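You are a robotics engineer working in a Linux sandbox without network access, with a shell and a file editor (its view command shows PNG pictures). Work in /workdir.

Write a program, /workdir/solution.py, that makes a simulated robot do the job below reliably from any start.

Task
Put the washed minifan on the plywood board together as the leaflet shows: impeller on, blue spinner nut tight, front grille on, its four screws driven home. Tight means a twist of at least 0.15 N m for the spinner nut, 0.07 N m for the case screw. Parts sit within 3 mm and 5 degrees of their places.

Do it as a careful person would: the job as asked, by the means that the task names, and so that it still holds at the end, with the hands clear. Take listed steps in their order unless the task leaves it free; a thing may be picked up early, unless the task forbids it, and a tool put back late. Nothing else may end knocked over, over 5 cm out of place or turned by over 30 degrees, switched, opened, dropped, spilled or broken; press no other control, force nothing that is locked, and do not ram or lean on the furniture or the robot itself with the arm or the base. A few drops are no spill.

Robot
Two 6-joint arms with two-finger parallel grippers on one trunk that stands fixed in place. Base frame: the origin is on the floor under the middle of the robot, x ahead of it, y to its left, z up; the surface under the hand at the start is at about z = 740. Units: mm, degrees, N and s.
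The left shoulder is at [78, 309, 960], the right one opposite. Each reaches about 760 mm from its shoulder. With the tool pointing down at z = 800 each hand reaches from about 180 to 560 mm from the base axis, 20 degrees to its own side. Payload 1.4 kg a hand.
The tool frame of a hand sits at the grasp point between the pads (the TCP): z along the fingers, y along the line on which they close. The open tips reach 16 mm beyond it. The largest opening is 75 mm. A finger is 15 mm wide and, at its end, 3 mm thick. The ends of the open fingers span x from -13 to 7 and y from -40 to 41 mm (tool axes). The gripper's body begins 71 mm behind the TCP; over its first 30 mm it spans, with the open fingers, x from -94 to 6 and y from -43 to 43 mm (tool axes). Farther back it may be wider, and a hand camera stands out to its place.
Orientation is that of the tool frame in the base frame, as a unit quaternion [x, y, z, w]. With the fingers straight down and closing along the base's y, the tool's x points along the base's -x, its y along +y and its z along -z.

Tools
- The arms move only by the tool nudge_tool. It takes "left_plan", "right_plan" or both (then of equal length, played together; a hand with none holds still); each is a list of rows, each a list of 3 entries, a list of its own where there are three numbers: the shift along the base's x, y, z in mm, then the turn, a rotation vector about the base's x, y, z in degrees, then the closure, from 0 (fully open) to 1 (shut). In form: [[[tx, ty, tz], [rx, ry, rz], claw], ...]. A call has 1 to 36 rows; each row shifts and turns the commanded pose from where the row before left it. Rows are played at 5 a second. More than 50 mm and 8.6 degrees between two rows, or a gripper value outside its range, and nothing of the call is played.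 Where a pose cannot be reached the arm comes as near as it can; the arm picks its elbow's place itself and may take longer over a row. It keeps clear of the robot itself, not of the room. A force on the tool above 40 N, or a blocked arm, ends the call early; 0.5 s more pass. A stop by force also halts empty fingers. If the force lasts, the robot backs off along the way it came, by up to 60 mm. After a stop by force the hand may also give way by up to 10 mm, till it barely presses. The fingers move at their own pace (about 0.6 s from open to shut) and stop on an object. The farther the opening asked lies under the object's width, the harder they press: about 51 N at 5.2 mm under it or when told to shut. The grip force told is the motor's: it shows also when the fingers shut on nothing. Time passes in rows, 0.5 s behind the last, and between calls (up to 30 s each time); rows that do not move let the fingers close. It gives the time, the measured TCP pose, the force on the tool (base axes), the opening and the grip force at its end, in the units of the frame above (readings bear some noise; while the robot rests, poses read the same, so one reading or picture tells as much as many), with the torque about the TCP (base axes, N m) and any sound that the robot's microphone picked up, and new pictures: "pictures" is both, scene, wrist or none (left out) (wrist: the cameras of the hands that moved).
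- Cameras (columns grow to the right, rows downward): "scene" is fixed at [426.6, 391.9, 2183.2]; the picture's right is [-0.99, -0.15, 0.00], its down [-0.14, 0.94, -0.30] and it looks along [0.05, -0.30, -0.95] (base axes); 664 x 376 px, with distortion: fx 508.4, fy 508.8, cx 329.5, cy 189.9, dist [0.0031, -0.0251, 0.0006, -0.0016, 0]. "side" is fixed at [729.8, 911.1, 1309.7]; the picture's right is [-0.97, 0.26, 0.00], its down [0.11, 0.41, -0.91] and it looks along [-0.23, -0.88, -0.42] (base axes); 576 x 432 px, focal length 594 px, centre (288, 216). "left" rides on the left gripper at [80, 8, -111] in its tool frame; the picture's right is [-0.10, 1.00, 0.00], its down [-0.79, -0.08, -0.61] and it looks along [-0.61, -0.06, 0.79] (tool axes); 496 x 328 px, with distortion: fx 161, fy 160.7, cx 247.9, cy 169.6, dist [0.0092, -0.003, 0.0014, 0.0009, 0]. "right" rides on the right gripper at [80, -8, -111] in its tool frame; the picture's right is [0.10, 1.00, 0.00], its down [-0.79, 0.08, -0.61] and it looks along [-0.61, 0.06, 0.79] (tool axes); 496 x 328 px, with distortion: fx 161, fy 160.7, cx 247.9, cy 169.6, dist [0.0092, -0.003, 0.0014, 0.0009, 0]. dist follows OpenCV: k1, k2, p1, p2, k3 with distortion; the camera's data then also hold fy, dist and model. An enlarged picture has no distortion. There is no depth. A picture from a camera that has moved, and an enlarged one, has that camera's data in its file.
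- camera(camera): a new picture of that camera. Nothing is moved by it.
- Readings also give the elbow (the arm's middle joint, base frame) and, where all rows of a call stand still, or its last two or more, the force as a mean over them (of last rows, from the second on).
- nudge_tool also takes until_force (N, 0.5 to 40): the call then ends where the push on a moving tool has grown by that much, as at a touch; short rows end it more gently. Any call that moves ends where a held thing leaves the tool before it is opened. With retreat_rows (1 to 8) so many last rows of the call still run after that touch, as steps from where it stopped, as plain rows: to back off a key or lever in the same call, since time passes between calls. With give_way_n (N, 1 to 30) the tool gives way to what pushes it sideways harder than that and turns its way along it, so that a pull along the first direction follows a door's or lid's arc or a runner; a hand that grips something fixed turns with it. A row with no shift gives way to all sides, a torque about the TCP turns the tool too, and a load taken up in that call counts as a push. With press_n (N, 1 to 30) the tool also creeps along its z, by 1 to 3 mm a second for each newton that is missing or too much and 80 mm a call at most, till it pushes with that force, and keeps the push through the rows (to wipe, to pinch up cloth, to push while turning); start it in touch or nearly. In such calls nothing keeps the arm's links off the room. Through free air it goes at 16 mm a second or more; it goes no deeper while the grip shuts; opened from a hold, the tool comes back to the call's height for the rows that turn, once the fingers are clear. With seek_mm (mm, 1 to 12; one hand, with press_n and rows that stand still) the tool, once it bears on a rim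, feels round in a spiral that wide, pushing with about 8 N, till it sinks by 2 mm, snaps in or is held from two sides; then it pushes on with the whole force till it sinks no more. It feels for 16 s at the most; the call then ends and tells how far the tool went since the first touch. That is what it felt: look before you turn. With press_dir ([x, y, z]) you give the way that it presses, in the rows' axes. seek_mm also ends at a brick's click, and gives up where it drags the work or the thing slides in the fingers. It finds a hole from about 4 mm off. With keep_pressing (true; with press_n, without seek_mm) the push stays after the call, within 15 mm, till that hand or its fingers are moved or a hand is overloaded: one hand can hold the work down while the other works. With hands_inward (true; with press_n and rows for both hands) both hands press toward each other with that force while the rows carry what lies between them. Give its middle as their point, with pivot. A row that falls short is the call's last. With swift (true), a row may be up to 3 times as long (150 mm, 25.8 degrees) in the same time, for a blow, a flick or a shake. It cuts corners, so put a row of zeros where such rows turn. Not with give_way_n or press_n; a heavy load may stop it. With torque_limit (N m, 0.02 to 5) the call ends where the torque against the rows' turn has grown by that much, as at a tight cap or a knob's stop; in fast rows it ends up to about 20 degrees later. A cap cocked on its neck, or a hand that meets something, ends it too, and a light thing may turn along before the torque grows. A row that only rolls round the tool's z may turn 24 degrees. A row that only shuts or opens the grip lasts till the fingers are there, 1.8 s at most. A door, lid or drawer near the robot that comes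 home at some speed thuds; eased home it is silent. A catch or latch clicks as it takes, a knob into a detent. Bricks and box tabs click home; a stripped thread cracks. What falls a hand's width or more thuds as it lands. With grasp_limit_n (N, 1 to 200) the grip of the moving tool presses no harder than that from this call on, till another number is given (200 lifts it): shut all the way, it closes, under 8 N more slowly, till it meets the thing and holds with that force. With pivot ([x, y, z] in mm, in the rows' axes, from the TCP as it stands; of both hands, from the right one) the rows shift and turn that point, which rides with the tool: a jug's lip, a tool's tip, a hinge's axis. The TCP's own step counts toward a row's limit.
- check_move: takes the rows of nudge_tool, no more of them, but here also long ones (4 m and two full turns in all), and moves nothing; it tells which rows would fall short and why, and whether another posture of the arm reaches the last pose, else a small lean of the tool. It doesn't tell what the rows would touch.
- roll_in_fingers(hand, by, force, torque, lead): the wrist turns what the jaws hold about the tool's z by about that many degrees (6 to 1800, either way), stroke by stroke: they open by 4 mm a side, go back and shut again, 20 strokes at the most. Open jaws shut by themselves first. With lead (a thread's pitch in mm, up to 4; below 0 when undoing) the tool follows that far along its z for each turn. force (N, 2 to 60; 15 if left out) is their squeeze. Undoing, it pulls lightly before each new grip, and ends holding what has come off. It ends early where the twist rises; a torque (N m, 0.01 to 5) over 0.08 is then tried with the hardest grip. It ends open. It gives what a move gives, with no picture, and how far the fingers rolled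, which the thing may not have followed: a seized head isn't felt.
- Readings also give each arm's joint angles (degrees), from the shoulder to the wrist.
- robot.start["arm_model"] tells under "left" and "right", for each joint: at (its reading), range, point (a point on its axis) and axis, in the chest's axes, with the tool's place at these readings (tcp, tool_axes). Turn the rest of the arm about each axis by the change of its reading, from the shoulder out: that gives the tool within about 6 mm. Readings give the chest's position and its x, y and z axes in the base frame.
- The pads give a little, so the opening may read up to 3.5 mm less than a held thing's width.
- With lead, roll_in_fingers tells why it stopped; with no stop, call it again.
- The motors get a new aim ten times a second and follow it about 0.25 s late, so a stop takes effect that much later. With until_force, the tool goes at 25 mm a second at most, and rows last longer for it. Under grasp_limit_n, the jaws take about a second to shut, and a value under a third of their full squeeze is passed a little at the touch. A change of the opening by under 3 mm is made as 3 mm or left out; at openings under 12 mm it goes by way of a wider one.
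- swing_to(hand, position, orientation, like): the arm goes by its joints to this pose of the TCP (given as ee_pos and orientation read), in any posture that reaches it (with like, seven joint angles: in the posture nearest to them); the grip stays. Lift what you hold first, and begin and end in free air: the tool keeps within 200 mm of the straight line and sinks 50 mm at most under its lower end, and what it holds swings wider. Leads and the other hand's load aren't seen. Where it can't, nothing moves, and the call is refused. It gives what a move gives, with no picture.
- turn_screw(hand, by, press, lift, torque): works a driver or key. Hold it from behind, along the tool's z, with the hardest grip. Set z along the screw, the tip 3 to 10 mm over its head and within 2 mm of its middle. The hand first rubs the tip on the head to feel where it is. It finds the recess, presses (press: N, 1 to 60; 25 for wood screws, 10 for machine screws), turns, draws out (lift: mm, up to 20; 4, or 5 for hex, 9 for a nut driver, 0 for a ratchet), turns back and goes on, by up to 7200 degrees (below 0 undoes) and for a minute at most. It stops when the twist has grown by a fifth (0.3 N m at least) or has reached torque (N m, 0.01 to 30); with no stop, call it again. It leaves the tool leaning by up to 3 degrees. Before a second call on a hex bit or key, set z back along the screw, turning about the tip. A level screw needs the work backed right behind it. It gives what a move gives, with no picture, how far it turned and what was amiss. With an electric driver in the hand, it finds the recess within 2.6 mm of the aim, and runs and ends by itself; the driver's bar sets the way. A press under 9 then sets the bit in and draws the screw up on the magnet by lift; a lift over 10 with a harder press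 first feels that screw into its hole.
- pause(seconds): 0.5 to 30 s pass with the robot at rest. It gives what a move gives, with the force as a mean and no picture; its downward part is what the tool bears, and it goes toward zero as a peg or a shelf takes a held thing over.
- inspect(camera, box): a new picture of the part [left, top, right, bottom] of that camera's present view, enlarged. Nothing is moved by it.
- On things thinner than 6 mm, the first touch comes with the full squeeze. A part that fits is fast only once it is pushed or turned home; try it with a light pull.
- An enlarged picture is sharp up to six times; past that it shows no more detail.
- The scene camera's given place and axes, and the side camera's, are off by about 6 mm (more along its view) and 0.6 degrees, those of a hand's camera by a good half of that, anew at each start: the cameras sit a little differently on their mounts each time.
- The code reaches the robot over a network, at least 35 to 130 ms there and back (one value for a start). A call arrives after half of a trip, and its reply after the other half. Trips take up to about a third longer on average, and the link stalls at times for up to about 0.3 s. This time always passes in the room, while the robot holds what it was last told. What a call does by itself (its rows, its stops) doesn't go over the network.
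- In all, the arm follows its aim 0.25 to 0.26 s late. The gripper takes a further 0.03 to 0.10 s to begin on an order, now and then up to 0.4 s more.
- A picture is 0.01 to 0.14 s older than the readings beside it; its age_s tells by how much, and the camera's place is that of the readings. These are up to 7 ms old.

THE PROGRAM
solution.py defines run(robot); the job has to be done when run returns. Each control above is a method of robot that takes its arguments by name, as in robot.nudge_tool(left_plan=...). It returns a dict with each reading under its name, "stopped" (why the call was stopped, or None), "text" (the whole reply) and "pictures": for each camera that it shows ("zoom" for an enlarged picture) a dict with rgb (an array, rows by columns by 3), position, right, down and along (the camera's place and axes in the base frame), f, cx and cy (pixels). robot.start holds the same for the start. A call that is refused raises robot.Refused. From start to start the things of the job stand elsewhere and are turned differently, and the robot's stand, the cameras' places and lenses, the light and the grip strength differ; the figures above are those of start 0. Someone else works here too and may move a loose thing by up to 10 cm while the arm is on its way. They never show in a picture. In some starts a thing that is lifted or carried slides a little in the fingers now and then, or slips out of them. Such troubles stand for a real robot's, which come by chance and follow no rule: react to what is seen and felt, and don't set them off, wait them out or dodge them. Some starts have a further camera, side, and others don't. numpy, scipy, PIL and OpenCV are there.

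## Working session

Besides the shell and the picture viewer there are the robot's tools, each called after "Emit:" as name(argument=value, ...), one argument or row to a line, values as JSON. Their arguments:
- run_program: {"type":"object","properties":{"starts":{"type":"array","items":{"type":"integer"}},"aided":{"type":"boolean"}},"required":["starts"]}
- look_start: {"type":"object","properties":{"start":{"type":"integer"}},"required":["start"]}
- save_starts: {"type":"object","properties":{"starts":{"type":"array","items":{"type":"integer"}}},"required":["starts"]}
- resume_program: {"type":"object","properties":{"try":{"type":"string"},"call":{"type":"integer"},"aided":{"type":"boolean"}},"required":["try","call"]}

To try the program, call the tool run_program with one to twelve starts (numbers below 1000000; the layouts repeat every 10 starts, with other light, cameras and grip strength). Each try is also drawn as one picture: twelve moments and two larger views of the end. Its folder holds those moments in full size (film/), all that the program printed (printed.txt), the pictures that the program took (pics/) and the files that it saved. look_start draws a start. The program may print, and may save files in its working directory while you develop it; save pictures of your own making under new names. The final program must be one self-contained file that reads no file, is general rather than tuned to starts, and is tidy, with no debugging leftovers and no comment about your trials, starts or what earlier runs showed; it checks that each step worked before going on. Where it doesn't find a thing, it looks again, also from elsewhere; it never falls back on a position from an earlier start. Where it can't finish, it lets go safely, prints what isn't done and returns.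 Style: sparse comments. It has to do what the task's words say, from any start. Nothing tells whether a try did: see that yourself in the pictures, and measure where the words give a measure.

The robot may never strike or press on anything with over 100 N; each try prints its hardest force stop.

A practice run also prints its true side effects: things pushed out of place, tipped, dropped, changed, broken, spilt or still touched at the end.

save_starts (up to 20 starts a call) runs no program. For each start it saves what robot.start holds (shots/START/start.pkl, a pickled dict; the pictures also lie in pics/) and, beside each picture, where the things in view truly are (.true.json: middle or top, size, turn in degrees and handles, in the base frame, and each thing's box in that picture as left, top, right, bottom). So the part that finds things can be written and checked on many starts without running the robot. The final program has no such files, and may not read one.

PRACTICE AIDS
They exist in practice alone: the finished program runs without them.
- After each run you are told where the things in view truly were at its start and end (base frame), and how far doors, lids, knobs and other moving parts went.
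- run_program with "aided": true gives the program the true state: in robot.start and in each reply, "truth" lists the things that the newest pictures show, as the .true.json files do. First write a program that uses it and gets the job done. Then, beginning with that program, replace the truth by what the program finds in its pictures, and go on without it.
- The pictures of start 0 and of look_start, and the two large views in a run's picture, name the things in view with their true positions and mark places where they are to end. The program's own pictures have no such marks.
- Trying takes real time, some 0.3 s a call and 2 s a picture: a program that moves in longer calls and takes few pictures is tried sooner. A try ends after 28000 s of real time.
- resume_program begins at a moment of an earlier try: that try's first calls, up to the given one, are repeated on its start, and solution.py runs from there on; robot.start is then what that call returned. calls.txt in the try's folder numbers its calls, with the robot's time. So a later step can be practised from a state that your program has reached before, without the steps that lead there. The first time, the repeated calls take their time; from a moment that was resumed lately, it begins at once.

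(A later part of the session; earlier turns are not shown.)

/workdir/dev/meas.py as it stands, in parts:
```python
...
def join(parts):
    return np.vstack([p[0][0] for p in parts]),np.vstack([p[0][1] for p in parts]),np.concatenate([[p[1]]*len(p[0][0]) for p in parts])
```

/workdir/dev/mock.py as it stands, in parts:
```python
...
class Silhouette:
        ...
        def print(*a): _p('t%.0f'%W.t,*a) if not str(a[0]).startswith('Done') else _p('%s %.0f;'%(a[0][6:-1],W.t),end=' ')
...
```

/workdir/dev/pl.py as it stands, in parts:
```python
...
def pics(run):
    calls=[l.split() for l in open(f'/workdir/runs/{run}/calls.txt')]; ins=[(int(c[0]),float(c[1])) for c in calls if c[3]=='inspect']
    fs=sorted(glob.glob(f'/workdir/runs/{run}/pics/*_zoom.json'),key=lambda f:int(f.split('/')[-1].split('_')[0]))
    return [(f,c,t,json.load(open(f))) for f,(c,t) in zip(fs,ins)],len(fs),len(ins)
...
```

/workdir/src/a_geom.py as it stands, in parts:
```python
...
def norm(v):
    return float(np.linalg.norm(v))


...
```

```bash
cd /workdir; ls runs/053_start140 runs/053_start140/film; ls runs/053_start140/pics | wc -l; head -c 1500 runs/053_start140/calls.txt; echo; grep -c . runs/053_start140/calls.txt; cat dev/t111.py; cat dev/pl.py dev/pm.py
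```

```text
runs/053_start140:
calls.txt
film
film.png
pics
printed.txt
solution.py

runs/053_start140/film:
00_0s.png
01_55s.png
02_104s.png
03_218s.png
04_343s.png
05_536s.png
06_736s.png
07_908s.png
08_1116s.png
09_1527s.png
10_1881s.png
11_2215s.png
838
1 4.2 s nudge_tool
2 6.8 s nudge_tool
3 6.8 s inspect
4 13.9 s nudge_tool
5 13.9 s inspect
6 14.2 s check_move
7 17.1 s nudge_tool
8 17.2 s inspect
9 18.3 s check_move
10 21.5 s nudge_tool
11 21.6 s inspect
12 22.4 s check_move
13 25.1 s nudge_tool
14 25.2 s inspect
15 30.8 s check_move
16 33.1 s nudge_tool
17 33.2 s inspect
18 33.4 s check_move
19 35.6 s nudge_tool
20 35.6 s inspect
21 37.8 s nudge_tool
22 38.6 s nudge_tool
23 39.5 s nudge_tool
24 41.9 s nudge_tool
25 43.0 s nudge_tool
26 44.2 s nudge_tool
27 45.3 s nudge_tool
28 46.5 s nudge_tool
29 47.6 s nudge_tool
30 48.8 s nudge_tool
31 49.9 s nudge_tool
32 51.1 s nudge_tool
33 52.3 s nudge_tool
34 53.2 s nudge_tool
35 55.2 s nudge_tool
36 55.2 s check_move
37 59.0 s nudge_tool
38 59.1 s inspect
39 60.2 s check_move
40 63.0 s nudge_tool
41 63.1 s inspect
42 63.1 s check_move
43 65.5 s nudge_tool
44 65.5 s inspect
45 65.8 s check_move
46 68.2 s nudge_tool
47 68.2 s inspect
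48 69.2 s nudge_tool
49 70.6 s nudge_tool
50 71.5 s nudge_tool
51 72.5 s nudge_tool
52 73.2 s nudge_tool
53 74.0 s nudge_tool
54 74.0 s inspect
55 75.6 s nudge_tool
56 77.4 s nudge_tool
57 82.4 s nudge_tool
58 82.5 s inspect
59 82.5 s inspect
60 83.8 s nudge_tool
61 84.5 s nudge_tool
62 85.3 s nudge_tool
63 86.2 s nudge_tool
64 87.0 s nudge_tool
65 89.5 s nudge_tool
66 92.7 s nudge_tool
67 93.6 s nudge_tool
68 94.6 s nudge_tool
69 96.7 s nudge_tool
70 96.7 s check_move
71 98.7 s nudge_tool
72 98.7 s inspect
73 99.3 s inspect
74 103.8 s nudge_tool
75 10
1645
import glob,re
for f in sorted(glob.glob('runs/0[2-5]*/log.txt')):
    last=None; part='?'; n=0
    for l in open(f):
        if l.startswith('>> seize'): w=l.split(); part=w[3]
        m=re.match(r'#\d+ (\w+) t([\d.]+) (\w) at \[([^\]]*)\].*gap ([\d.]+) ([\d.]+)',l)
        if not m: continue
        p=[round(float(x)) for x in m[4].split()]
        if m[1] in('seize','take') and float(m[6])>20 and float(m[5])>1 and (last is None or float(m[2])-last[0]>4): last=(float(m[2]),p,m[5]); n+=1
        if 'left the tool' in l and last and m[1]!='_dtravel': print(f[5:-8],'pick',n,'gap',last[2],m[1],'dt %.1f'%(float(m[2])-last[0]),last[1],'->',p)
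# list zoom pictures of an unlogged run: number, time, side, camera place, f
import sys,glob,json,numpy as np
def pics(run):
    calls=[l.split() for l in open(f'/workdir/runs/{run}/calls.txt')]; ins=[(int(c[0]),float(c[1])) for c in calls if c[3]=='inspect']
    fs=sorted(glob.glob(f'/workdir/runs/{run}/pics/*_zoom.json'),key=lambda f:int(f.split('/')[-1].split('_')[0]))
    return [(f,c,t,json.load(open(f))) for f,(c,t) in zip(fs,ins)],len(fs),len(ins)
if __name__=='__main__':
    P,a,b=pics(sys.argv[1]); print(a,b)
    for f,c,t,j in P:
        if float(sys.argv[2])<=t<=float(sys.argv[3]): print(f.split('/')[-1][:-10],c,t,[round(x) for x in j['position']],round(j['f']),end=' | ')
# montage of numbered zoom pictures: run cols scale crop n1 n2 ...
import sys,cv2,numpy as np
run,cols,sc,crop=sys.argv[1],int(sys.argv[2]),float(sys.argv[3]),float(sys.argv[4]); ims=[]
for n in sys.argv[5:]:
    r,n=(n.split(':') if ':' in n else (run,n))
    im=cv2.imread(f'/workdir/runs/{r}/pics/{int(n):03d}_zoom.png'); im=cv2.resize(im,(496,328)); h,w=im.shape[:2]
    if crop<1: im=im[int(h/2*(1-crop)):int(h/2*(1+crop)),int(w/2-h/2*crop):int(w/2+h/2*crop)]
    im=cv2.resize(im,None,fx=sc,fy=sc,interpolation=cv2.INTER_CUBIC if sc>1 else cv2.INTER_AREA); cv2.putText(im,n,(3,14),0,.5,(0,0,255),2); ims.append(im)
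while len(ims)%cols: ims.append(ims[0]*0)
cv2.imwrite('/workdir/v/a.png',np.vstack([np.hstack(ims[i:i+cols]) for i in range(0,len(ims),cols)]))
```

View /workdir/runs/053_start140/film.png

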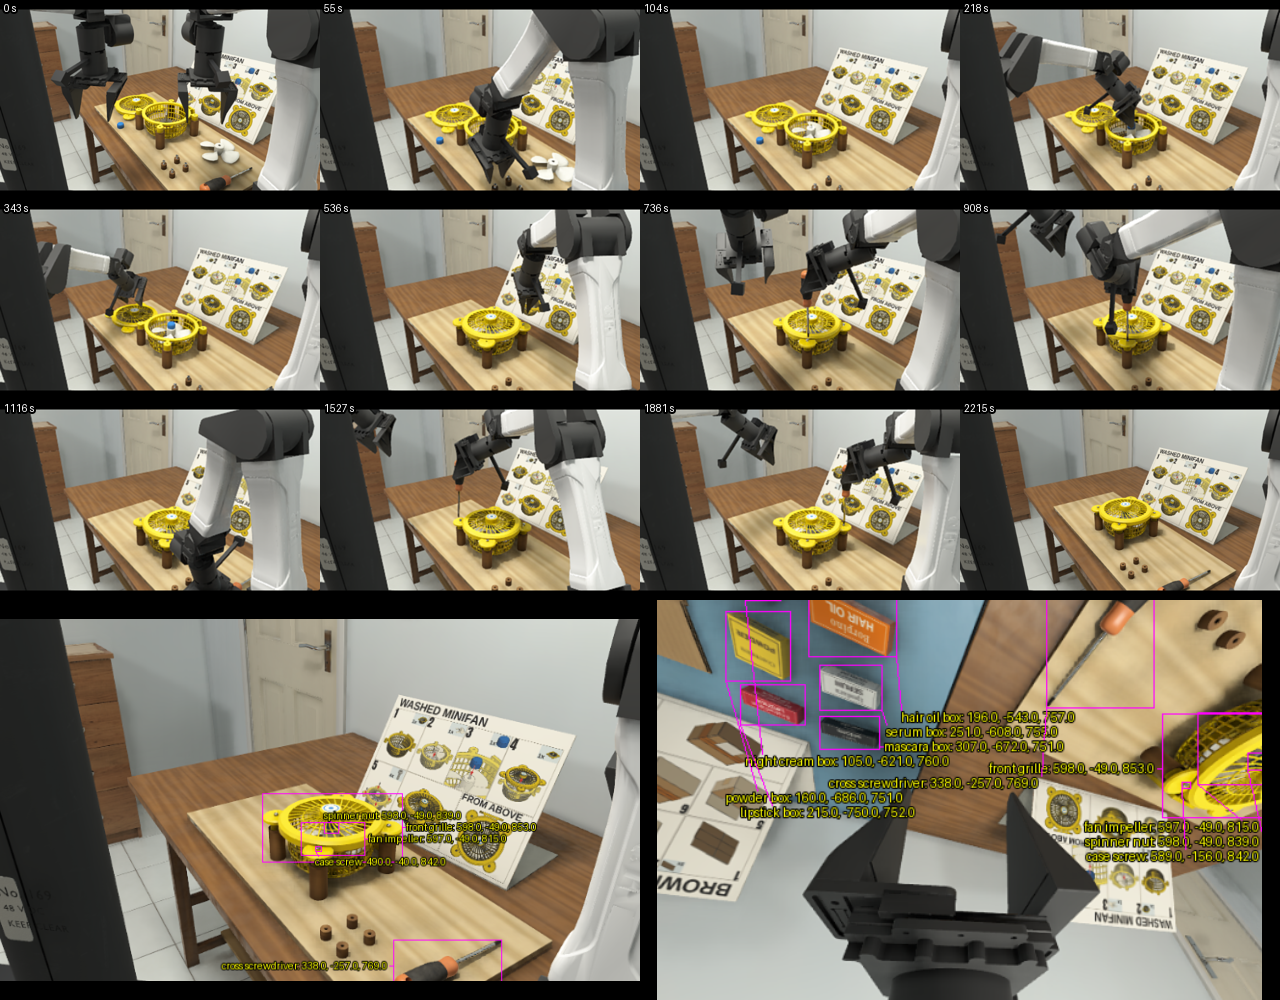

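```bash
cd /workdir; cat > dev/t131.py <<'E'
import sys
sys.argv=['x']; exec(open('/workdir/dev/pl.py').read().split("if __name__")[0])
for n in (140,136):
    P,a,b=pics(f'053_start{n}'); print(n,a,b)
    print(P[0][3].keys())
    last=None
    for f,c,t,j in P:
        if t>560:
            key=(j.get('camera'),round(j['f']/100))
            print(f.split('/')[-1][:-10],round(t),[round(x) for x in j['position']],round(j['f']),end=' | ') if n==140 and t<800 else None
    print()
E
python3 dev/t131.py; cat runs/053_start140/pics/100_zoom.json | head -c 900
```

```text
140 415 415
dict_keys(['position', 'right', 'down', 'along', 'f', 'cx', 'cy', 'age_s'])
448 560 [367, 203, 1070] 948 | 449 561 [293, -143, 950] 963 | 451 562 [367, 203, 1070] 966 | 452 562 [293, -140, 949] 947 | 454 564 [367, 203, 1070] 948 | 455 564 [293, -140, 950] 947 | 464 578 [314, -22, 1082] 277 | 465 578 [314, -22, 1082] 963 | 466 578 [314, -22, 1082] 948 | 467 578 [314, -22, 1082] 950 | 468 579 [314, -22, 1082] 947 | 471 582 [341, -146, 1096] 277 | 472 582 [341, -146, 1096] 947 | 473 582 [341, -146, 1096] 950 | 474 582 [341, -146, 1096] 948 | 475 582 [341, -146, 1096] 948 | 478 586 [414, -262, 1082] 276 | 479 586 [414, -262, 1081] 947 | 480 586 [414, -262, 1081] 950 | 481 586 [414, -262, 1081] 947 | 482 586 [414, -262, 1081] 963 | 485 589 [222, -236, 1113] 158 | 488 592 [194, -274, 1034] 175 | 498 596 [199, -227, 928] 255 | 504 601 [198, -228, 896] 221 | 508 607 [257, -207, 935] 210 | 519 620 [221, -235, 1114] 158 | 522 622 [196, -260, 1033] 224 | 525 628 [311, -282, 939] 185 | 532 634 [313, -280, 907] 163 | 538 647 [188, 28, 1106] 306 | 539 647 [188, 28, 1106] 434 | 542 651 [394, 251, 1143] 389 | 543 651 [394, 251, 1143] 620 | 545 653 [394, 251, 1143] 620 | 551 662 [394, 251, 1143] 620 | 554 664 [394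, 251, 1143] 620 | 560 673 [394, 251, 1143] 620 | 562 675 [394, 251, 1143] 620 | 568 684 [394, 251, 1143] 620 | 574 693 [394, 251, 1143] 620 | 576 694 [394, 251, 1143] 620 | 583 703 [394, 251, 1143] 620 | 585 705 [394, 251, 1143] 620 | 591 714 [394, 251, 1143] 620 | 597 723 [394, 251, 1143] 620 | 605 735 [189, 30, 1101] 308 | 606 736 [189, 30, 1101] 431 | 610 740 [393, 248, 1142] 389 | 611 740 [393, 248, 1142] 620 | 613 742 [393, 248, 1142] 620 | 619 751 [393, 248, 1142] 620 | 625 760 [393, 248, 1142] 620 | 631 769 [393, 248, 1142] 620 | 638 778 [393, 248, 1142] 620 | 644 787 [393, 248, 1142] 620 | 650 797 [393, 248, 1142] 620 | 
136 569 569
dict_keys(['position', 'right', 'down', 'along', 'f', 'cx', 'cy', 'age_s'])
cat: runs/053_start140/pics/100_zoom.json: No such file or directory
```

```bash
cd /workdir; cat > dev/t132.py <<'E'
# last close-up of each screw in each try
import sys,cv2
args=sys.argv[1:]; exec(open('/workdir/dev/pl.py').read().split("if __name__")[0])
rows=[]
for n in args[1:]:
    P,a,b=pics(f'{args[0]}_start{n}')
    S=[(f,t,np.array(j['position'])) for f,c,t,j in P if t>560 and 560<j['f']<700 and j['position'][2]>1100]
    groups=[]
    for s in S:
        if groups and np.linalg.norm(groups[-1][-1][2]-s[2])<95: groups[-1].append(s)
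        else: groups.append([s])
    groups=[g for g in groups if len(g)>5]
    print(n,[(round(g[0][1]),round(g[-1][1]),len(g)) for g in groups])
    ims=[]
    for g in groups[:4]:
        for s in (g[0],g[-1]):
            im=cv2.resize(cv2.imread(s[0]),(496,328))[140:290,173:323].copy(); cv2.putText(im,f'{n} {s[1]:.0f}',(3,14),0,.45,(0,0,255),1); ims.append(im)
    while len(ims)<8: ims.append(ims[0]*0)
    rows.append(np.hstack(ims))
cv2.imwrite('/workdir/v/a.png',np.vstack(rows[:6])); cv2.imwrite('/workdir/v/b.png',np.vstack(rows[6:]))
E
python3 dev/t132.py 053 131 132 133 134 135 136 137 138 139 140 141 142
```

```text
131 [(626, 1560, 73)]Traceback (most recent call last):
  File "/workdir/dev/t132.py", line 17, in <module>
    im=cv2.resize(cv2.imread(s[0]),(496,328))[140:290,173:323].copy(); cv2.putText(im,f'{n} {s[1]:.0f}',(3,14),0,.45,(0,0,255),1); ims.append(im)
       ~~~~~~~~~~^^^^^^^^^^^^^^^^^^^^^^^^^^^^
cv2.error: OpenCV(4.12.0) /io/opencv/modules/imgproc/src/resize.cpp:4208: error: (-215:Assertion failed) !ssize.empty() in function 'resize'
```

View /workdir/v/a.png

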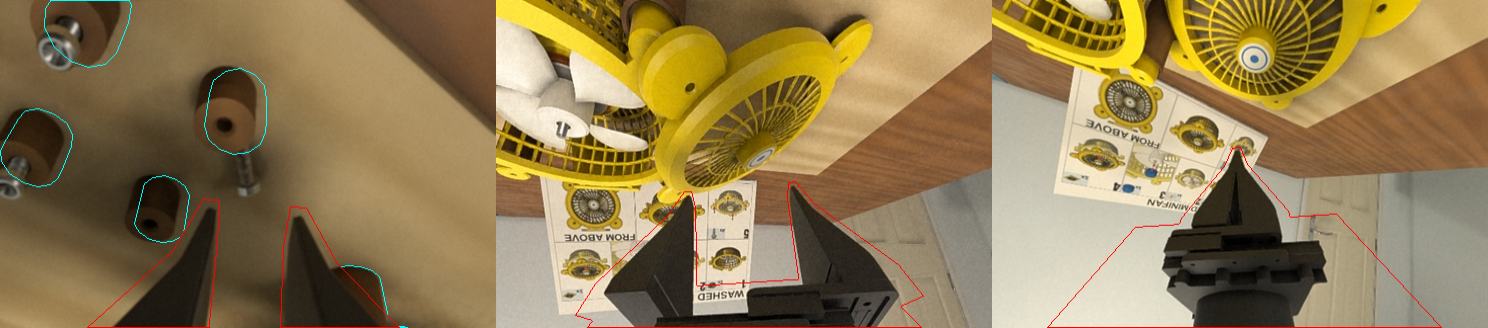

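```bash
cd /workdir; cat > dev/t132.py <<'E'
# first and last close-up of each screw in each try
import sys,cv2
args=sys.argv[1:]; exec(open('/workdir/dev/pl.py').read().split("if __name__")[0])
def aim(j,z=901):
    R=np.array([j['right'],j['down'],j['along']]); d=np.array([(248-j['cx'])/j['f'],(164-j['cy'])/j['f'],1])@R; p=np.array(j['position'])
    return p+d*(z-p[2])/d[2]
rows=[]
for n in args[1:]:
    P,a,b=pics(f'{args[0]}_start{n}')
    S=[(f[:-5]+'.png',t,aim(j),j) for f,c,t,j in P if t>560 and 520<j['f']<720 and j['position'][2]>1090 and j['position'][1]>60]
    groups=[]
    for s in S:
        g=next((g for g in groups if np.linalg.norm(g[-1][2]-s[2])<60),None)
        g.append(s) if g else groups.append([s])
    print(n,[(round(g[0][1]),round(g[-1][1]),len(g)) for g in groups])
    groups=[g for g in groups if len(g)>5]
    ims=[]
    for g in groups[:4]:
        for s in (g[0],g[-1]):
            j=s[3]; q=np.array([j['right'],j['down'],j['along']])@(s[2]-(0,0,45)-j['position']); u,v=j['cx']+j['f']*q[0]/q[2],j['cy']+j['f']*q[1]/q[2]
            im=cv2.getRectSubPix(cv2.imread(s[0]),(64,64),(float(u),float(v))); im=cv2.resize(im[::-1,::-1],(176,176),interpolation=cv2.INTER_CUBIC)
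            cv2.putText(im,f'{n} {s[1]:.0f}',(3,14),0,.45,(0,0,255),1); ims.append(im)
    while len(ims)<8: ims.append(np.zeros((176,176,3),np.uint8))
    rows.append(np.hstack(ims))
cv2.imwrite('/workdir/v/a.png',np.vstack(rows[:6])); cv2.imwrite('/workdir/v/b.png',np.vstack(rows[6:]))
E
python3 dev/t132.py 053 131 132 133 134 135 136 137 138 139 140 141 142
```

```text
131 [(626, 916, 36), (1260, 1560, 37)]
132 [(665, 1031, 50), (1050, 1366, 42), (1384, 1752, 36)]
133 [(653, 967, 40), (987, 1456, 64), (1472, 1763, 41)]
134 [(662, 968, 44), (1104, 1293, 3), (1488, 1807, 51)]
135 [(686, 994, 43), (1395, 1722, 42)]
136 [(650, 1159, 70), (1309, 1600, 9), (1922, 2246, 55)]
137 [(619, 933, 48), (1334, 1652, 53)]
138 [(633, 923, 39), (980, 989, 5), (1475, 1784, 45)]
139 [(1537, 1830, 33)]
140 [(651, 974, 47), (1398, 1733, 47)]
141 [(640, 944, 45), (1055, 1122, 10), (1358, 1679, 45), (1696, 2003, 37)]
142 [(635, 1045, 50), (1064, 1384, 48), (1400, 1801, 51)]
```

```bash
cd /workdir; sed -i "s/and j\['position'\]\[2\]>1090 and j\['position'\]\[1\]>60/and j['position'][2]>1050/; s/520<j\['f'\]<720/470<j['f']<800/" dev/t132.py; python3 dev/t132.py 053 131 132 133 134 135 136 137 138 139 140 141 142
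```

```text
131 [(621, 916, 41), (935, 1244, 44), (1255, 1560, 42), (1577, 1858, 32)]
132 [(665, 1031, 50), (1050, 1366, 42), (1384, 1752, 36), (1769, 2088, 38)]
133 [(653, 967, 40), (987, 1456, 71), (1467, 1763, 44), (2002, 2138, 3)]
134 [(662, 968, 44), (982, 1476, 68), (1488, 1807, 51), (1818, 2123, 44)]
135 [(686, 994, 43), (1374, 1374, 1), (1395, 1722, 42), (1739, 2055, 46)]
136 [(650, 1159, 70), (1178, 1909, 141), (1922, 2246, 58)]
137 [(619, 933, 48), (953, 1317, 57), (1329, 1652, 57), (1671, 2058, 43)]
138 [(629, 923, 40), (942, 1460, 75), (1470, 1784, 50), (1796, 2170, 54)]
139 [(644, 1050, 53), (1498, 1500, 2), (1532, 1830, 38)]
140 [(651, 974, 51), (1076, 1149, 4), (1393, 1733, 54), (1932, 2120, 23)]
141 [(640, 944, 45), (963, 1342, 53), (1358, 1679, 45), (1696, 2003, 42)]
142 [(635, 1045, 52), (1064, 1384, 48), (1400, 1801, 51), (1818, 2238, 60)]
```

```bash
cd /workdir; python3 - <<'E'
s=open('dev/t132.py').read()
s=s.replace("""S=[(f[:-5]+'.png',t,aim(j),j) for f,c,t,j in P if t>560 and 470<j['f']<800 and j['position'][2]>1050]""",
"""S=[(f[:-5]+'.png',t,aim(j),j) for k,(f,c,t,j) in enumerate(P) if t>560 and 405<j['f']<800 and j['position'][2]>1000 and not (k+1<len(P) and P[k+1][1]==c+1 and P[k+1][3]['f']>1.15*j['f'])]""")
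open('dev/t132.py','w').write(s)
E
python3 dev/t132.py 053 131 132 133 134 135 136 137 138 139 140 141 142
```

```text
131 [(621, 916, 41), (930, 1244, 49), (1255, 1560, 42), (1573, 1858, 37), (1920, 1920, 1)]
132 [(660, 1031, 57), (1045, 1366, 47), (1379, 1752, 42), (1764, 2088, 44), (2161, 2161, 1), (2192, 2192, 1)]
133 [(648, 967, 46), (987, 1456, 71), (1467, 1763, 46), (1775, 2156, 64)]
134 [(657, 2217, 50), (982, 1476, 75), (1488, 1807, 51), (1818, 2123, 44), (2185, 2185, 1)]
135 [(681, 994, 48), (1008, 1379, 63), (1390, 1722, 48), (1735, 2055, 51)]
136 [(645, 1159, 58), (650, 930, 14), (1027, 1068, 8), (1173, 1904, 29), (1178, 1909, 132), (1922, 2246, 58), (2258, 2556, 5), (2264, 2561, 41), (2628, 2628, 1)]
137 [(615, 933, 53), (947, 1317, 64), (1329, 1652, 57), (1666, 2058, 51), (2126, 2126, 1), (2155, 2155, 1)]
138 [(629, 923, 44), (937, 1460, 89), (1470, 1784, 50), (1796, 2170, 54), (2233, 2233, 1), (2262, 2262, 1)]
139 [(644, 1050, 53), (1065, 1519, 78), (1532, 1830, 38), (1844, 2179, 46), (2284, 2284, 1)]
140 [(647, 974, 54), (989, 1381, 56), (1393, 1733, 54), (1745, 2120, 54), (2180, 2180, 1)]
141 [(635, 944, 50), (963, 1342, 53), (1353, 1679, 51), (1691, 2003, 47), (2065, 2065, 1)]
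142 [(630, 1045, 57), (1064, 1384, 52), (1400, 1801, 54), (1813, 2238, 68), (2305, 2305, 1)]
```

```bash
cd /workdir; python3 - <<'E'
s=open('dev/t132.py').read()
s=s.replace("g=next((g for g in groups if np.linalg.norm(g[-1][2]-s[2])<60),None)","g=next((g for g in groups if np.linalg.norm(g[-1][2]-s[2])<85 and s[1]-g[-1][1]<200),None)")
s=s.replace("for s in (g[0],g[-1]):","for s in (g[1],g[-1]):").replace("(64,64)","(84,84)")
open('dev/t132.py','w').write(s)
E
python3 dev/t132.py 053 131 132 133 134 135 136 137 138 139 140 141 142
```

```text
131 [(621, 916, 41), (930, 1244, 49), (1255, 1560, 42), (1573, 1858, 37), (1920, 1920, 1)]
132 [(660, 1031, 57), (1045, 1366, 47), (1379, 1752, 42), (1764, 2088, 44), (2161, 2161, 1), (2192, 2192, 1)]
133 [(648, 967, 46), (987, 1456, 71), (1467, 1763, 46), (1775, 2156, 64)]
134 [(657, 968, 49), (982, 1476, 75), (1488, 1807, 51), (1818, 2123, 44), (2185, 2185, 1), (2217, 2217, 1)]
135 [(681, 994, 48), (1008, 1379, 63), (1390, 1722, 48), (1735, 2055, 51)]
136 [(645, 1159, 80), (1173, 1909, 161), (1922, 2246, 58), (2258, 2556, 5), (2264, 2561, 41), (2628, 2628, 1)]
137 [(615, 933, 53), (947, 1317, 64), (1329, 1652, 57), (1666, 2058, 51), (2126, 2126, 1), (2155, 2155, 1)]
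138 [(629, 923, 44), (937, 1460, 89), (1470, 1784, 50), (1796, 2170, 54), (2233, 2233, 1), (2262, 2262, 1)]
139 [(644, 1050, 53), (1065, 1519, 78), (1532, 1830, 38), (1844, 2179, 46), (2284, 2284, 1)]
140 [(647, 974, 54), (989, 1381, 56), (1393, 1733, 54), (1745, 2120, 54), (2180, 2180, 1)]
141 [(635, 944, 50), (963, 1342, 53), (1353, 1679, 51), (1691, 2003, 47), (2065, 2065, 1)]
142 [(630, 1045, 57), (1064, 1384, 52), (1400, 1801, 54), (1813, 2238, 68), (2305, 2305, 1)]
```

View /workdir/v/a.png

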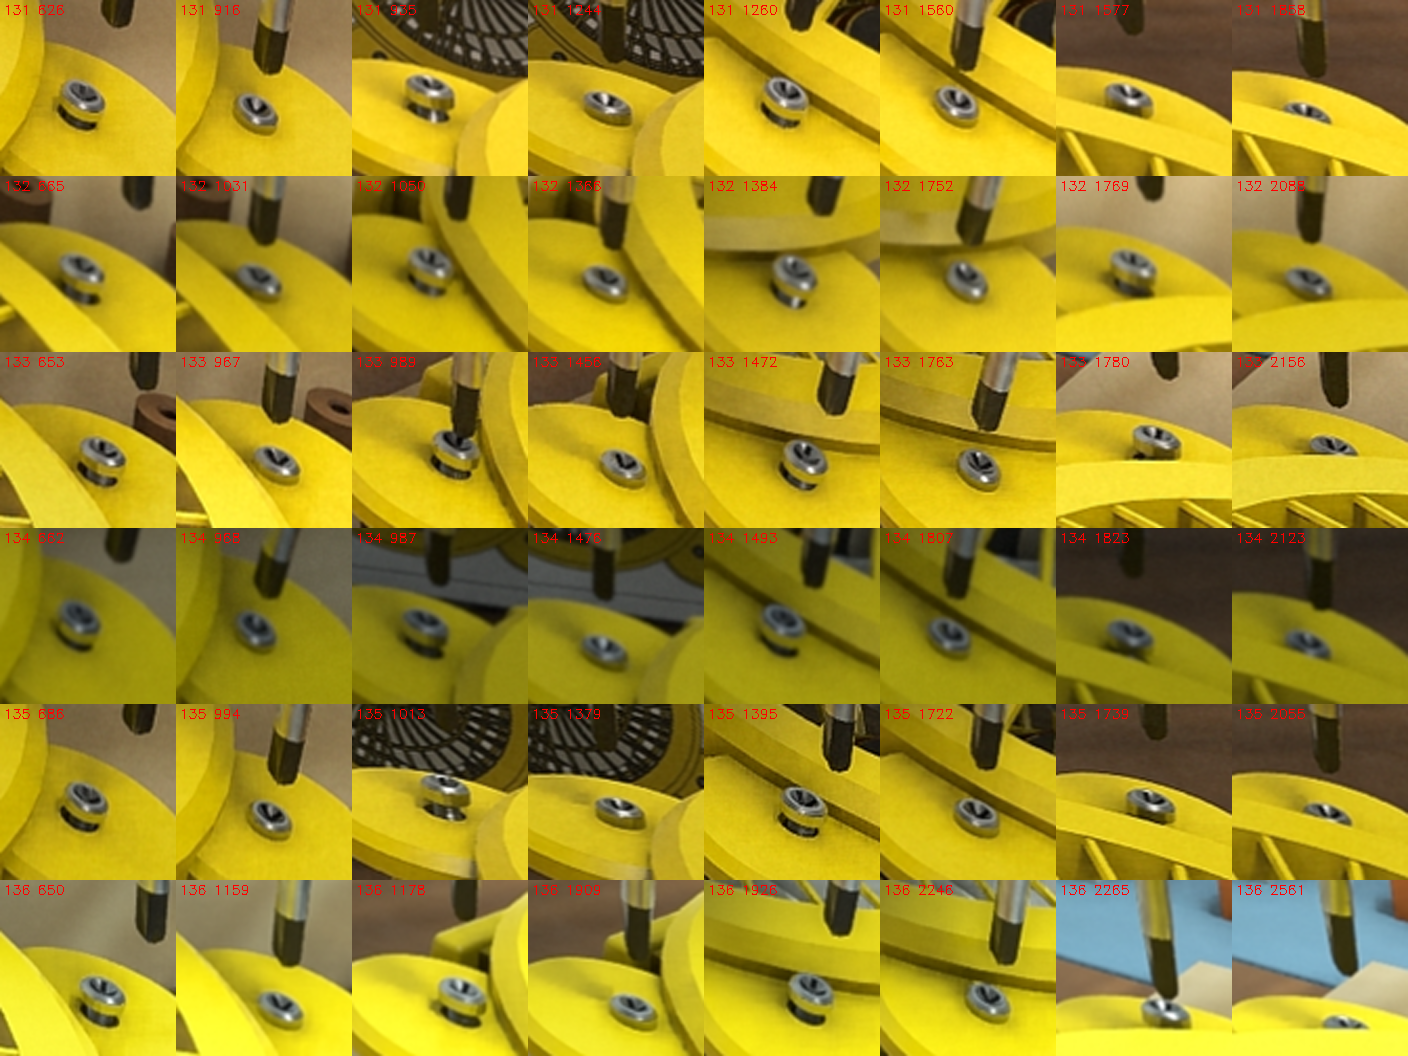

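View /workdir/v/b.png

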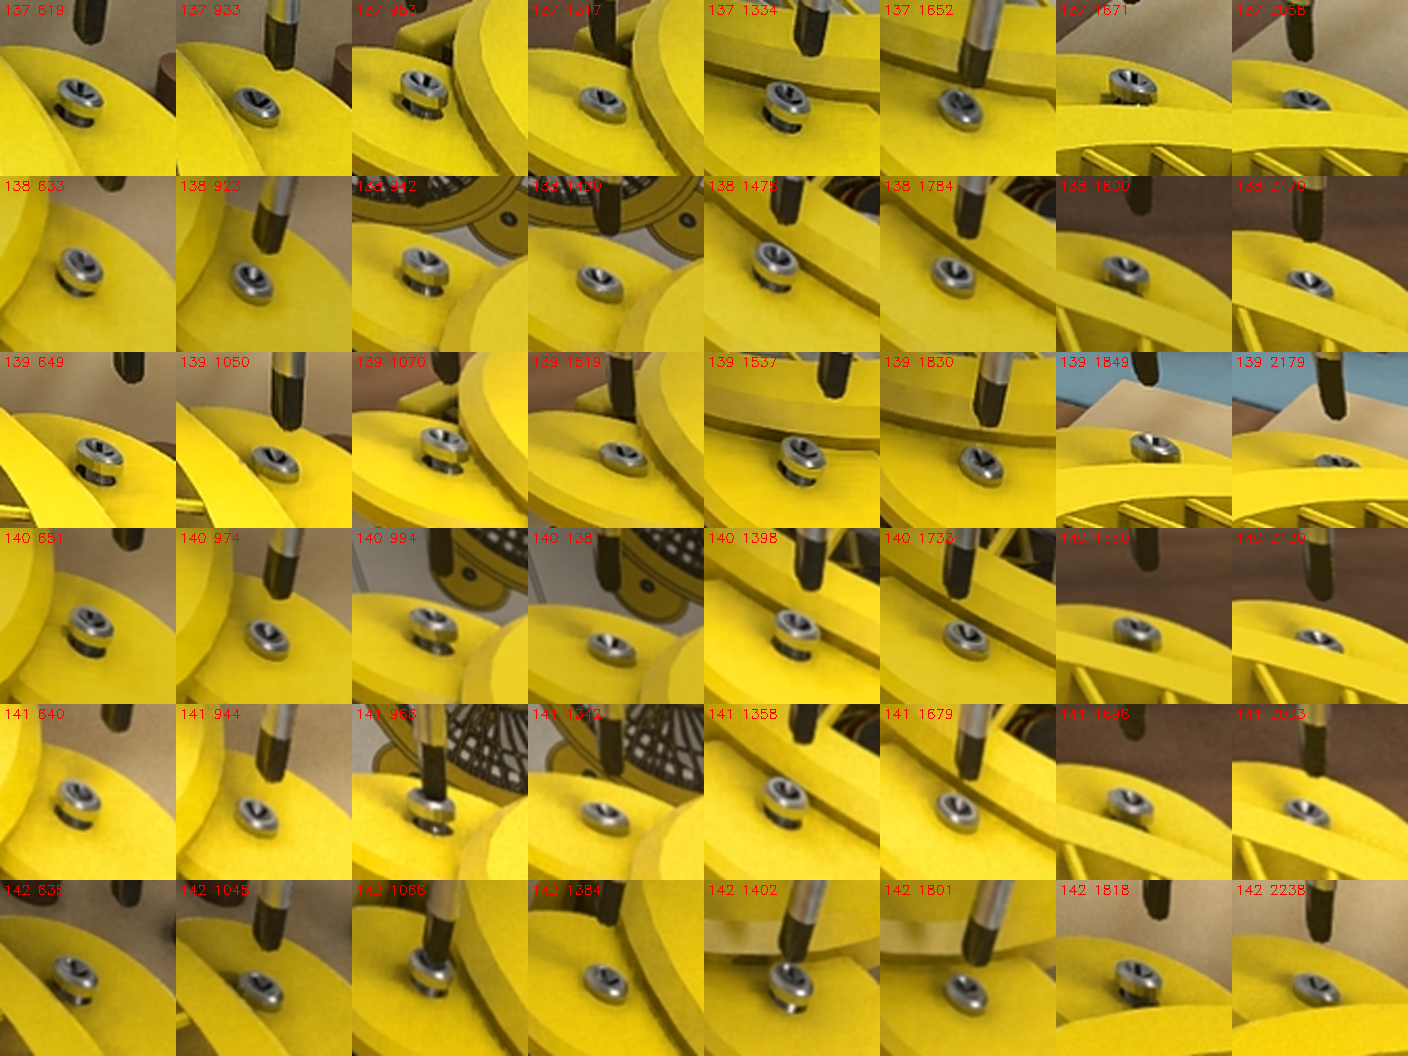

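```bash
cd /workdir; cat > dev/t133.py <<'E'
import sys
args=sys.argv[1:]; exec(open('/workdir/dev/pl.py').read().split("if __name__")[0])
for n in args[1:]:
    P,a,b=pics(f'{args[0]}_start{n}')
    print(n,'wide looks',[round(t) for f,c,t,j in P if j['f']<168 and t>14 and j['position'][2]>1040])
E
python3 dev/t133.py 053 131 132 133 134 135 136 137 138 139 140 141 142
python3 - <<'E'
def seq(run,t0,t1):
    C=[l.split() for l in open(f'/workdir/runs/{run}/calls.txt')]; out=[]
    for a,b in zip(C,C[1:]):
        t=float(b[1])
        if t0<=t<=t1: out.append({'inspect':'I','check_move':'c'}.get(b[3]) or '%.1f'%(t-float(a[1])))
    print(' '.join(out))
seq('053_start136',1173,1420)
E
cat dev/watch.py dev/e40.py dev/mk.sh
```

```text
131 wide looks [62, 414, 497, 563, 593, 935, 1035, 1111, 1200, 1244, 1255, 1344, 1435, 1522, 1554, 1577, 1662, 1746, 1797, 1858, 1884, 1915, 1948]
132 wide looks [70, 140, 350, 470, 590, 625, 1044, 1132, 1196, 1294, 1360, 1642, 1769, 1815, 1902, 1990, 2028, 2088, 2118, 2156, 2215]
133 wide looks [72, 133, 345, 441, 477, 580, 616, 1223, 1237, 1250, 1280, 1342, 1780, 1850, 1933, 2002, 2026, 2105, 2136, 2156, 2189, 2223, 2263]
134 wide looks [64, 124, 348, 376, 460, 530, 599, 629, 987, 992, 1057, 1100, 1104, 1138, 1199, 1221, 1253, 1287, 1290, 1296, 1396, 1476, 1823, 1911, 1994, 2082, 2123, 2149, 2180, 2239]
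135 wide looks [92, 155, 366, 621, 653, 1374, 1390, 1481, 1570, 1599, 1695, 1716, 1739, 1831, 1920, 2001, 2055, 2084, 2117, 2173]
136 wide looks [64, 96, 155, 356, 434, 581, 613, 965, 993, 1173, 1178, 1247, 1252, 1267, 1272, 1281, 1286, 1306, 1309, 1315, 1320, 1323, 1353, 1384, 1389, 1416, 1420, 1517, 1522, 1573, 1578, 1581, 1607, 1612, 1627, 1632, 1659, 1664, 1687, 1703, 1708, 1723, 1728, 1770, 1776, 1802, 1807, 1831, 1836, 1880, 1885, 1904, 1909, 2590, 2623, 2660]
137 wide looks [64, 126, 334, 407, 548, 584, 947, 952, 1036, 1041, 1070, 1075, 1090, 1096, 1168, 1173, 1257, 1262, 1312, 1317, 1671, 1693, 1720, 1757, 1840, 1865, 1943, 2037, 2058, 2087, 2121, 2178]
138 wide looks [62, 121, 323, 402, 502, 570, 599, 942, 977, 980, 1000, 1078, 1090, 1104, 1124, 1209, 1222, 1249, 1282, 1294, 1346, 1393, 1459, 1470, 1555, 1641, 1728, 1778, 1800, 1891, 1980, 2012, 2044, 2069, 2102, 2170, 2197, 2228, 2282]
139 wide looks [64, 122, 342, 572, 607, 979, 1070, 1127, 1218, 1233, 1246, 1280, 1309, 1321, 1348, 1370, 1406, 1495, 1498, 1518, 2210, 2244, 2309]
140 wide looks [63, 522, 589, 620, 993, 1018, 1076, 1104, 1138, 1162, 1247, 1334, 1376, 1381, 1750, 1790, 1816, 1848, 1932, 2023, 2067, 2120, 2146, 2176, 2208]
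141 wide looks [62, 125, 352, 426, 510, 577, 607, 963, 978, 1052, 1055, 1140, 1158, 1213, 1300, 1342, 1353, 1392, 1486, 1531, 1616, 1674, 1696, 1775, 1807, 1832, 1917, 2002, 2029, 2060, 2095]
142 wide looks [68, 126, 331, 452, 562, 598, 936, 1596, 1818, 1911, 1997, 2081, 2111, 2139, 2219, 2238, 2266, 2300, 2336]
c 4.4 I I 1.8 I 1.8 I 1.8 I 1.8 1.4 1.3 1.4 2.9 I 1.8 1.4 1.3 1.4 2.9 I 2.0 1.3 1.7 1.5 2.9 I 1.8 I 1.8 I 1.8 I 1.8 1.3 1.4 1.4 2.9 I 1.8 1.3 1.4 1.4 2.9 I 1.8 I 2.6 I 1.8 I 1.7 0.8 c 4.3 I I c 4.4 I I 2.6 I 1.8 I 1.7 I 1.8 I 1.8 0.7 c 4.4 I I c 4.3 I I 1.8 I 1.7 c 4.4 I I c 4.4 I I 1.8 I 1.8 1.3 1.5 1.4 3.1 I 1.8 I 2.5 I 1.8 I c 1.3 I I c 1.5 I I 1.8 c 4.0 I I c 4.4 I I c 1.8 I I 3.8 8.0 0.9 I 1.3 0.7 0.8 0.7 0.7 1.2 0.9 1.0 0.7 0.9 2.0 c 5.9 I c 2.3 I c 6.4 I 1.3 1.3 1.0 0.9 0.7 I 1.5 1.7 8.2 0.8 c 4.6 I I c 4.4 I I 1.8 I 1.8 I 1.8 1.3 1.4 1.4 2.9 I 1.8 I 2.5 I 1.7 I 1.7 1.0 c 4.4 I I c
def wrapf(name, show, owner=None):
    f = getattr(owner, name) if owner else globals()[name]
    def g(*a, **k):
        try: r = f(*a, **k)
        except Failed as e: log('>>', name, 'FAILED', e); raise
        try: log('>>', name, *show(r, *a, **k))
        except Exception as e: log('>> showerr', name, repr(e))
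        return r
    g.__name__ = name
    setattr(owner, name, g) if owner else globals().__setitem__(name, g)
LAST = {}
_getattr = Spy.__getattr__
def _ga(s, k):
    f = _getattr(s, k)
    if k not in ('inspect', 'camera'): return f
    def g(**kw):
        o = f(**kw); LAST.update(truth(o)); return o
    return g
Spy.__getattr__ = _ga
def tr(*names): return [(n[:9], [(t['centre'], t['yaw'], t['tilt']) for t in LAST.get(n, [])]) for n in names]
def trs(p): return [(t['centre'], t['yaw'], t['tilt']) for t in LAST.get('case screw', []) if norm((np.array(t['centre']) - p)[:2]) < 25]
TRUE = {'impeller': 'fan impeller', 'spinner nut': 'spinner nut', 'grille': 'front grille', 'screw': 'case screw', 'screwdriver': 'cross screwdriver'}
now = lambda h: 't%.0f' % h.robot.last.get('time', h.reply['time'])
wrapf('slide_board', lambda r, h, way: (now(h), way, h.board[:3, 3], heading(h.board[:3, 0]), tr('motor cage')))
wrapf('calibrate', lambda r, h: (now(h), h.side, h.bias, h.board[:3, 3], tr('motor cage')))
wrapf('search', lambda r, h, p, *f: (now(h), p.name, at(r, p.middle), 'on board', at(inv(h.board) @ r, p.middle), heading(r[:3, 2]), tr(TRUE[p.name])))
wrapf('seize', lambda r, h, p, *a: (now(h), p.name, r, h.gap, h.load and h.load.held[:3, 3]))
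wrapf('set_on', lambda r, s, *a: (now(s.hand), s.part.name, r, s.place(), 'tilt', between((s.hand.pose @ s.held)[:3, 2], Z)), Load)
wrapf('in_hand', lambda r, s: (s.part.name, r, s.held[:3, 3], s.held[:3, 2]), Load)
wrapf('lay', lambda r, s, *a: (now(s.hand), s.part.name), Load)
wrapf('draw_tight', lambda r, s, *a: (now(s.hand), r, s.swing(), s.hand.twist, s.place()), Load)
wrapf('run_nut_down', lambda r, s: (now(s.hand), r, s.place()))
wrapf('on_shaft', lambda r, h, p, z: (now(h), p.name, r[1], r[0] is not None and offset(h.board @ shift(z=z), r[0]), tr(TRUE[p.name], 'motor cage')))
wrapf('on_cage', lambda r, h: (now(h), r[1], r[0] is not None and offset(h.board, r[0]), tr('front grille', 'motor cage')))
wrapf('find_heads', lambda r, h: (now(h), [(None if t is None else t - k, trs(at(h.board, k))) for k, t in (h.shot() and r).items()]))
wrapf('aim', lambda r, s: (now(s.hand), s.hole[:2], 'top %.2f spot %.2f' % (s.top[2], s.spot[2]), s.place(), 'tilt %.1f' % between(s.tip()[:3, 2], Z), s.held[:3, 3], trs(at(s.hand.board, s.hole))), Drive)
wrapf('sight_tip', lambda r, s: (r and (r[1] - s.spot, r[2][:3, 3] - r[1] - s.place()), trs(at(s.hand.board, s.hole))), Drive)
wrapf('land', lambda r, s: (now(s.hand), s.place(), s.hand.force[2], s.hand.twist), Drive)
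wrapf('turn', lambda r, s, *a, **k: ('%.0f' % s.swing(), s.place(), 'leads', s.leads, 'tip %.2f' % (s.hand.moment @ s.hand.pose[:3, 1]), 'tw', s.hand.twist, s.hand.force[2], s.hand.gap, s.hand.reply[s.hand.side + '_grasp_force']), Drive)
def rel(s):
    c = (LAST.get('motor cage') or LAST.get('front grille'))[0]; y = heading(s.hand.board[:3, 0]); B = pose((*c['centre'][:2], 841), rot(Z * (y + wrap(c['yaw'] - y, 90))))
    return [(at(inv(B), t['centre']) - s.hole, t['yaw'], t['tilt']) for t in LAST.get('case screw', []) if norm((at(inv(B), t['centre']) - s.hole)[:2]) < 25]
wrapf('find_tip', lambda r, s, h, fan: (h.side, r and (r[0], r[1][:3, 3] - s.spot, r[1][:3, 2]), 'arm', s.place(), 'TRUE', rel(s)), Insertion)
wrapf('correct', lambda r, s, *a: ('%.2f' % r, s.place(), s.held[:3, 3], s.held[:3, 2]), Guided)
wrapf('hover', lambda r, s, *a: (now(s.hand), s.place()), Insertion)
wrapf('feel_in', lambda r, s, *a: (now(s.hand), s.place(), s.hand.force), Insertion)
_feel = Insertion.feel_in
def _lfeel(s, *a):
    s.hand.shot(at(s.frame, s.spot), 20)
    try: log('>> landed', s.place(), s.hand.force, rel(s))
    except Exception: log('>> landed', s.place(), s.hand.force)
    return _feel(s, *a)
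Insertion.feel_in = _lfeel
wrapf('set_in', lambda r, s: (now(s.hand), r, s.hole[:2], s.place(), s.hand.force, s.hand.shot() and rel(s)), Insertion)
wrapf('stand_screw', lambda r, h, e, hole: (now(h), r, h.shot() and trs(at(h.board, hole))))
def loose(h): return [(at(inv(h.board), t['centre']), t['tilt']) for t in LAST.get('case screw', []) if t['centre'][2] < 771 or t['tilt'] > 10]
wrapf('steel_round', lambda r, h, x, y: (now(h), x, y, r, 'TRUE', h.shot() and loose(h)))
wrapf('stray_grips', lambda r, h, seen, k: (k, len(r), [(int(wrap(y - heading(seen[:3, 2]))), l, int(o)) for y, l, o in r[:4]]))
wrapf("move_screw", lambda r, h, seen, k: (now(h), r, 'TRUE', h.shot() and loose(h)))
wrapf('take_fallen', lambda r, h, seen, hole, k: (now(h), r, bool(h.load), at(inv(h.board) @ seen, MID_SCREW), '%.1f' % seen[2, 2]))
wrapf('find_again', lambda r, h: (now(h), h.board[:3, 3]))
wrapf('strokes', lambda r, s, n: (now(s.hand), r), Drive)
wrapf('drive_screw', lambda r, h, e, hole: (now(h), hole, trs(at(h.board, hole))))
for _k in ('draw_board', 'put_impeller', 'put_nut', 'put_grille', 'put_screws', 'drive_screws', 'return_driver', 'return_board'):
    wrapf(_k, lambda r, *h: (now(h[0]), 'call', h[0].robot.n))
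_run = run
_run = run
_travel = Hand.travel
def _dtravel(s, goal, height=80, gap=None):
    if s.robot.last.get('time', 0) > LIMIT[0]: LIMIT[0] += 300; raise s.robot.Refused('time')
    return _travel(s, goal, height, gap)
Hand.travel = _dtravel
_ground = Ground.__init__
def _kground(s, shot, frame, z, *a):
    _ground(s, shot, frame, z, *a); _n[0] += 1; keep(shot, 'g%03d_%d' % (_n[0], z))
Ground.__init__ = _kground
LIMIT = [2750]
def run(robot):
    _run(Spy(robot))
#!/bin/bash
cd /workdir; cat src/*.py dev/hooks.py "$@" > solution.py; python3 -m py_compile solution.py
```

```bash
cd /workdir; python3 dev/pl.py 053_start136 1170 1290; echo; python3 - <<'E'
import sys,cv2
exec(open('/workdir/dev/pl.py').read().split("if __name__")[0])
P,a,b=pics('053_start136')
S=[(f[:-5]+'.png',t,j) for f,c,t,j in P if 1170<t<1290 and j['f']>400]
ims=[]
for f,t,j in S[:32]:
    im=cv2.imread(f)[::-1,::-1][14:314,168:328].copy(); cv2.putText(im,'%.0f'%t,(3,14),0,.45,(0,0,255),1); ims.append(im)
while len(ims)%8: ims.append(ims[0]*0)
cv2.imwrite('/workdir/v/a.png',np.vstack([np.hstack(ims[i:i+8]) for i in range(0,len(ims),8)]))
E
```

```text
569 569
960 901 1172.6 [238, -11, 1045] 158 | 961 902 1172.8 [238, -11, 1045] 705 | 964 905 1177.5 [471, 322, 1087] 158 | 965 906 1177.8 [471, 322, 1087] 571 | 967 908 1179.6 [471, 322, 1087] 571 | 969 910 1181.4 [471, 322, 1087] 571 | 971 912 1183.2 [471, 322, 1087] 571 | 978 918 1192.1 [471, 322, 1087] 571 | 984 924 1201.0 [471, 322, 1087] 571 | 990 930 1210.5 [471, 322, 1087] 571 | 992 932 1212.3 [471, 322, 1087] 571 | 994 934 1214.1 [471, 322, 1087] 571 | 996 936 1215.9 [471, 322, 1087] 571 | 1002 942 1224.8 [471, 322, 1087] 571 | 1008 948 1233.6 [471, 322, 1087] 571 | 1010 950 1235.4 [471, 322, 1087] 571 | 1012 952 1238.0 [471, 322, 1087] 571 |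 1014 954 1239.9 [471, 322, 1087] 571 | 1019 959 1246.9 [238, -8, 1043] 158 | 1020 960 1247.1 [238, -8, 1043] 705 | 1024 963 1251.8 [470, 323, 1085] 158 | 1025 964 1252.1 [470, 323, 1085] 571 | 1027 966 1254.7 [470, 323, 1085] 571 | 1029 968 1256.6 [470, 323, 1085] 571 | 1031 970 1258.4 [470, 323, 1085] 571 | 1033 972 1260.2 [470, 323, 1085] 571 | 1038 977 1267.2 [239, -6, 1043] 158 | 1039 978 1267.6 [239, -6, 1043] 696 | 1042 981 1272.4 [470, 322, 1088] 158 | 1043 982 1272.6 [470, 322, 1088] 578 | 1045 984 1274.5 [470, 322, 1088] 578 | 1049 988 1280.7 [239, -4, 1042] 158 | 1050 989 1281.0 [239, -4, 1042] 695 | 1053 992 1285.7 [467, 321, 1085] 158 | 1054 993 1286.0 [467, 321, 1085] 564 | 1056 995 1287.8 [467, 321, 1085] 564 | 
```

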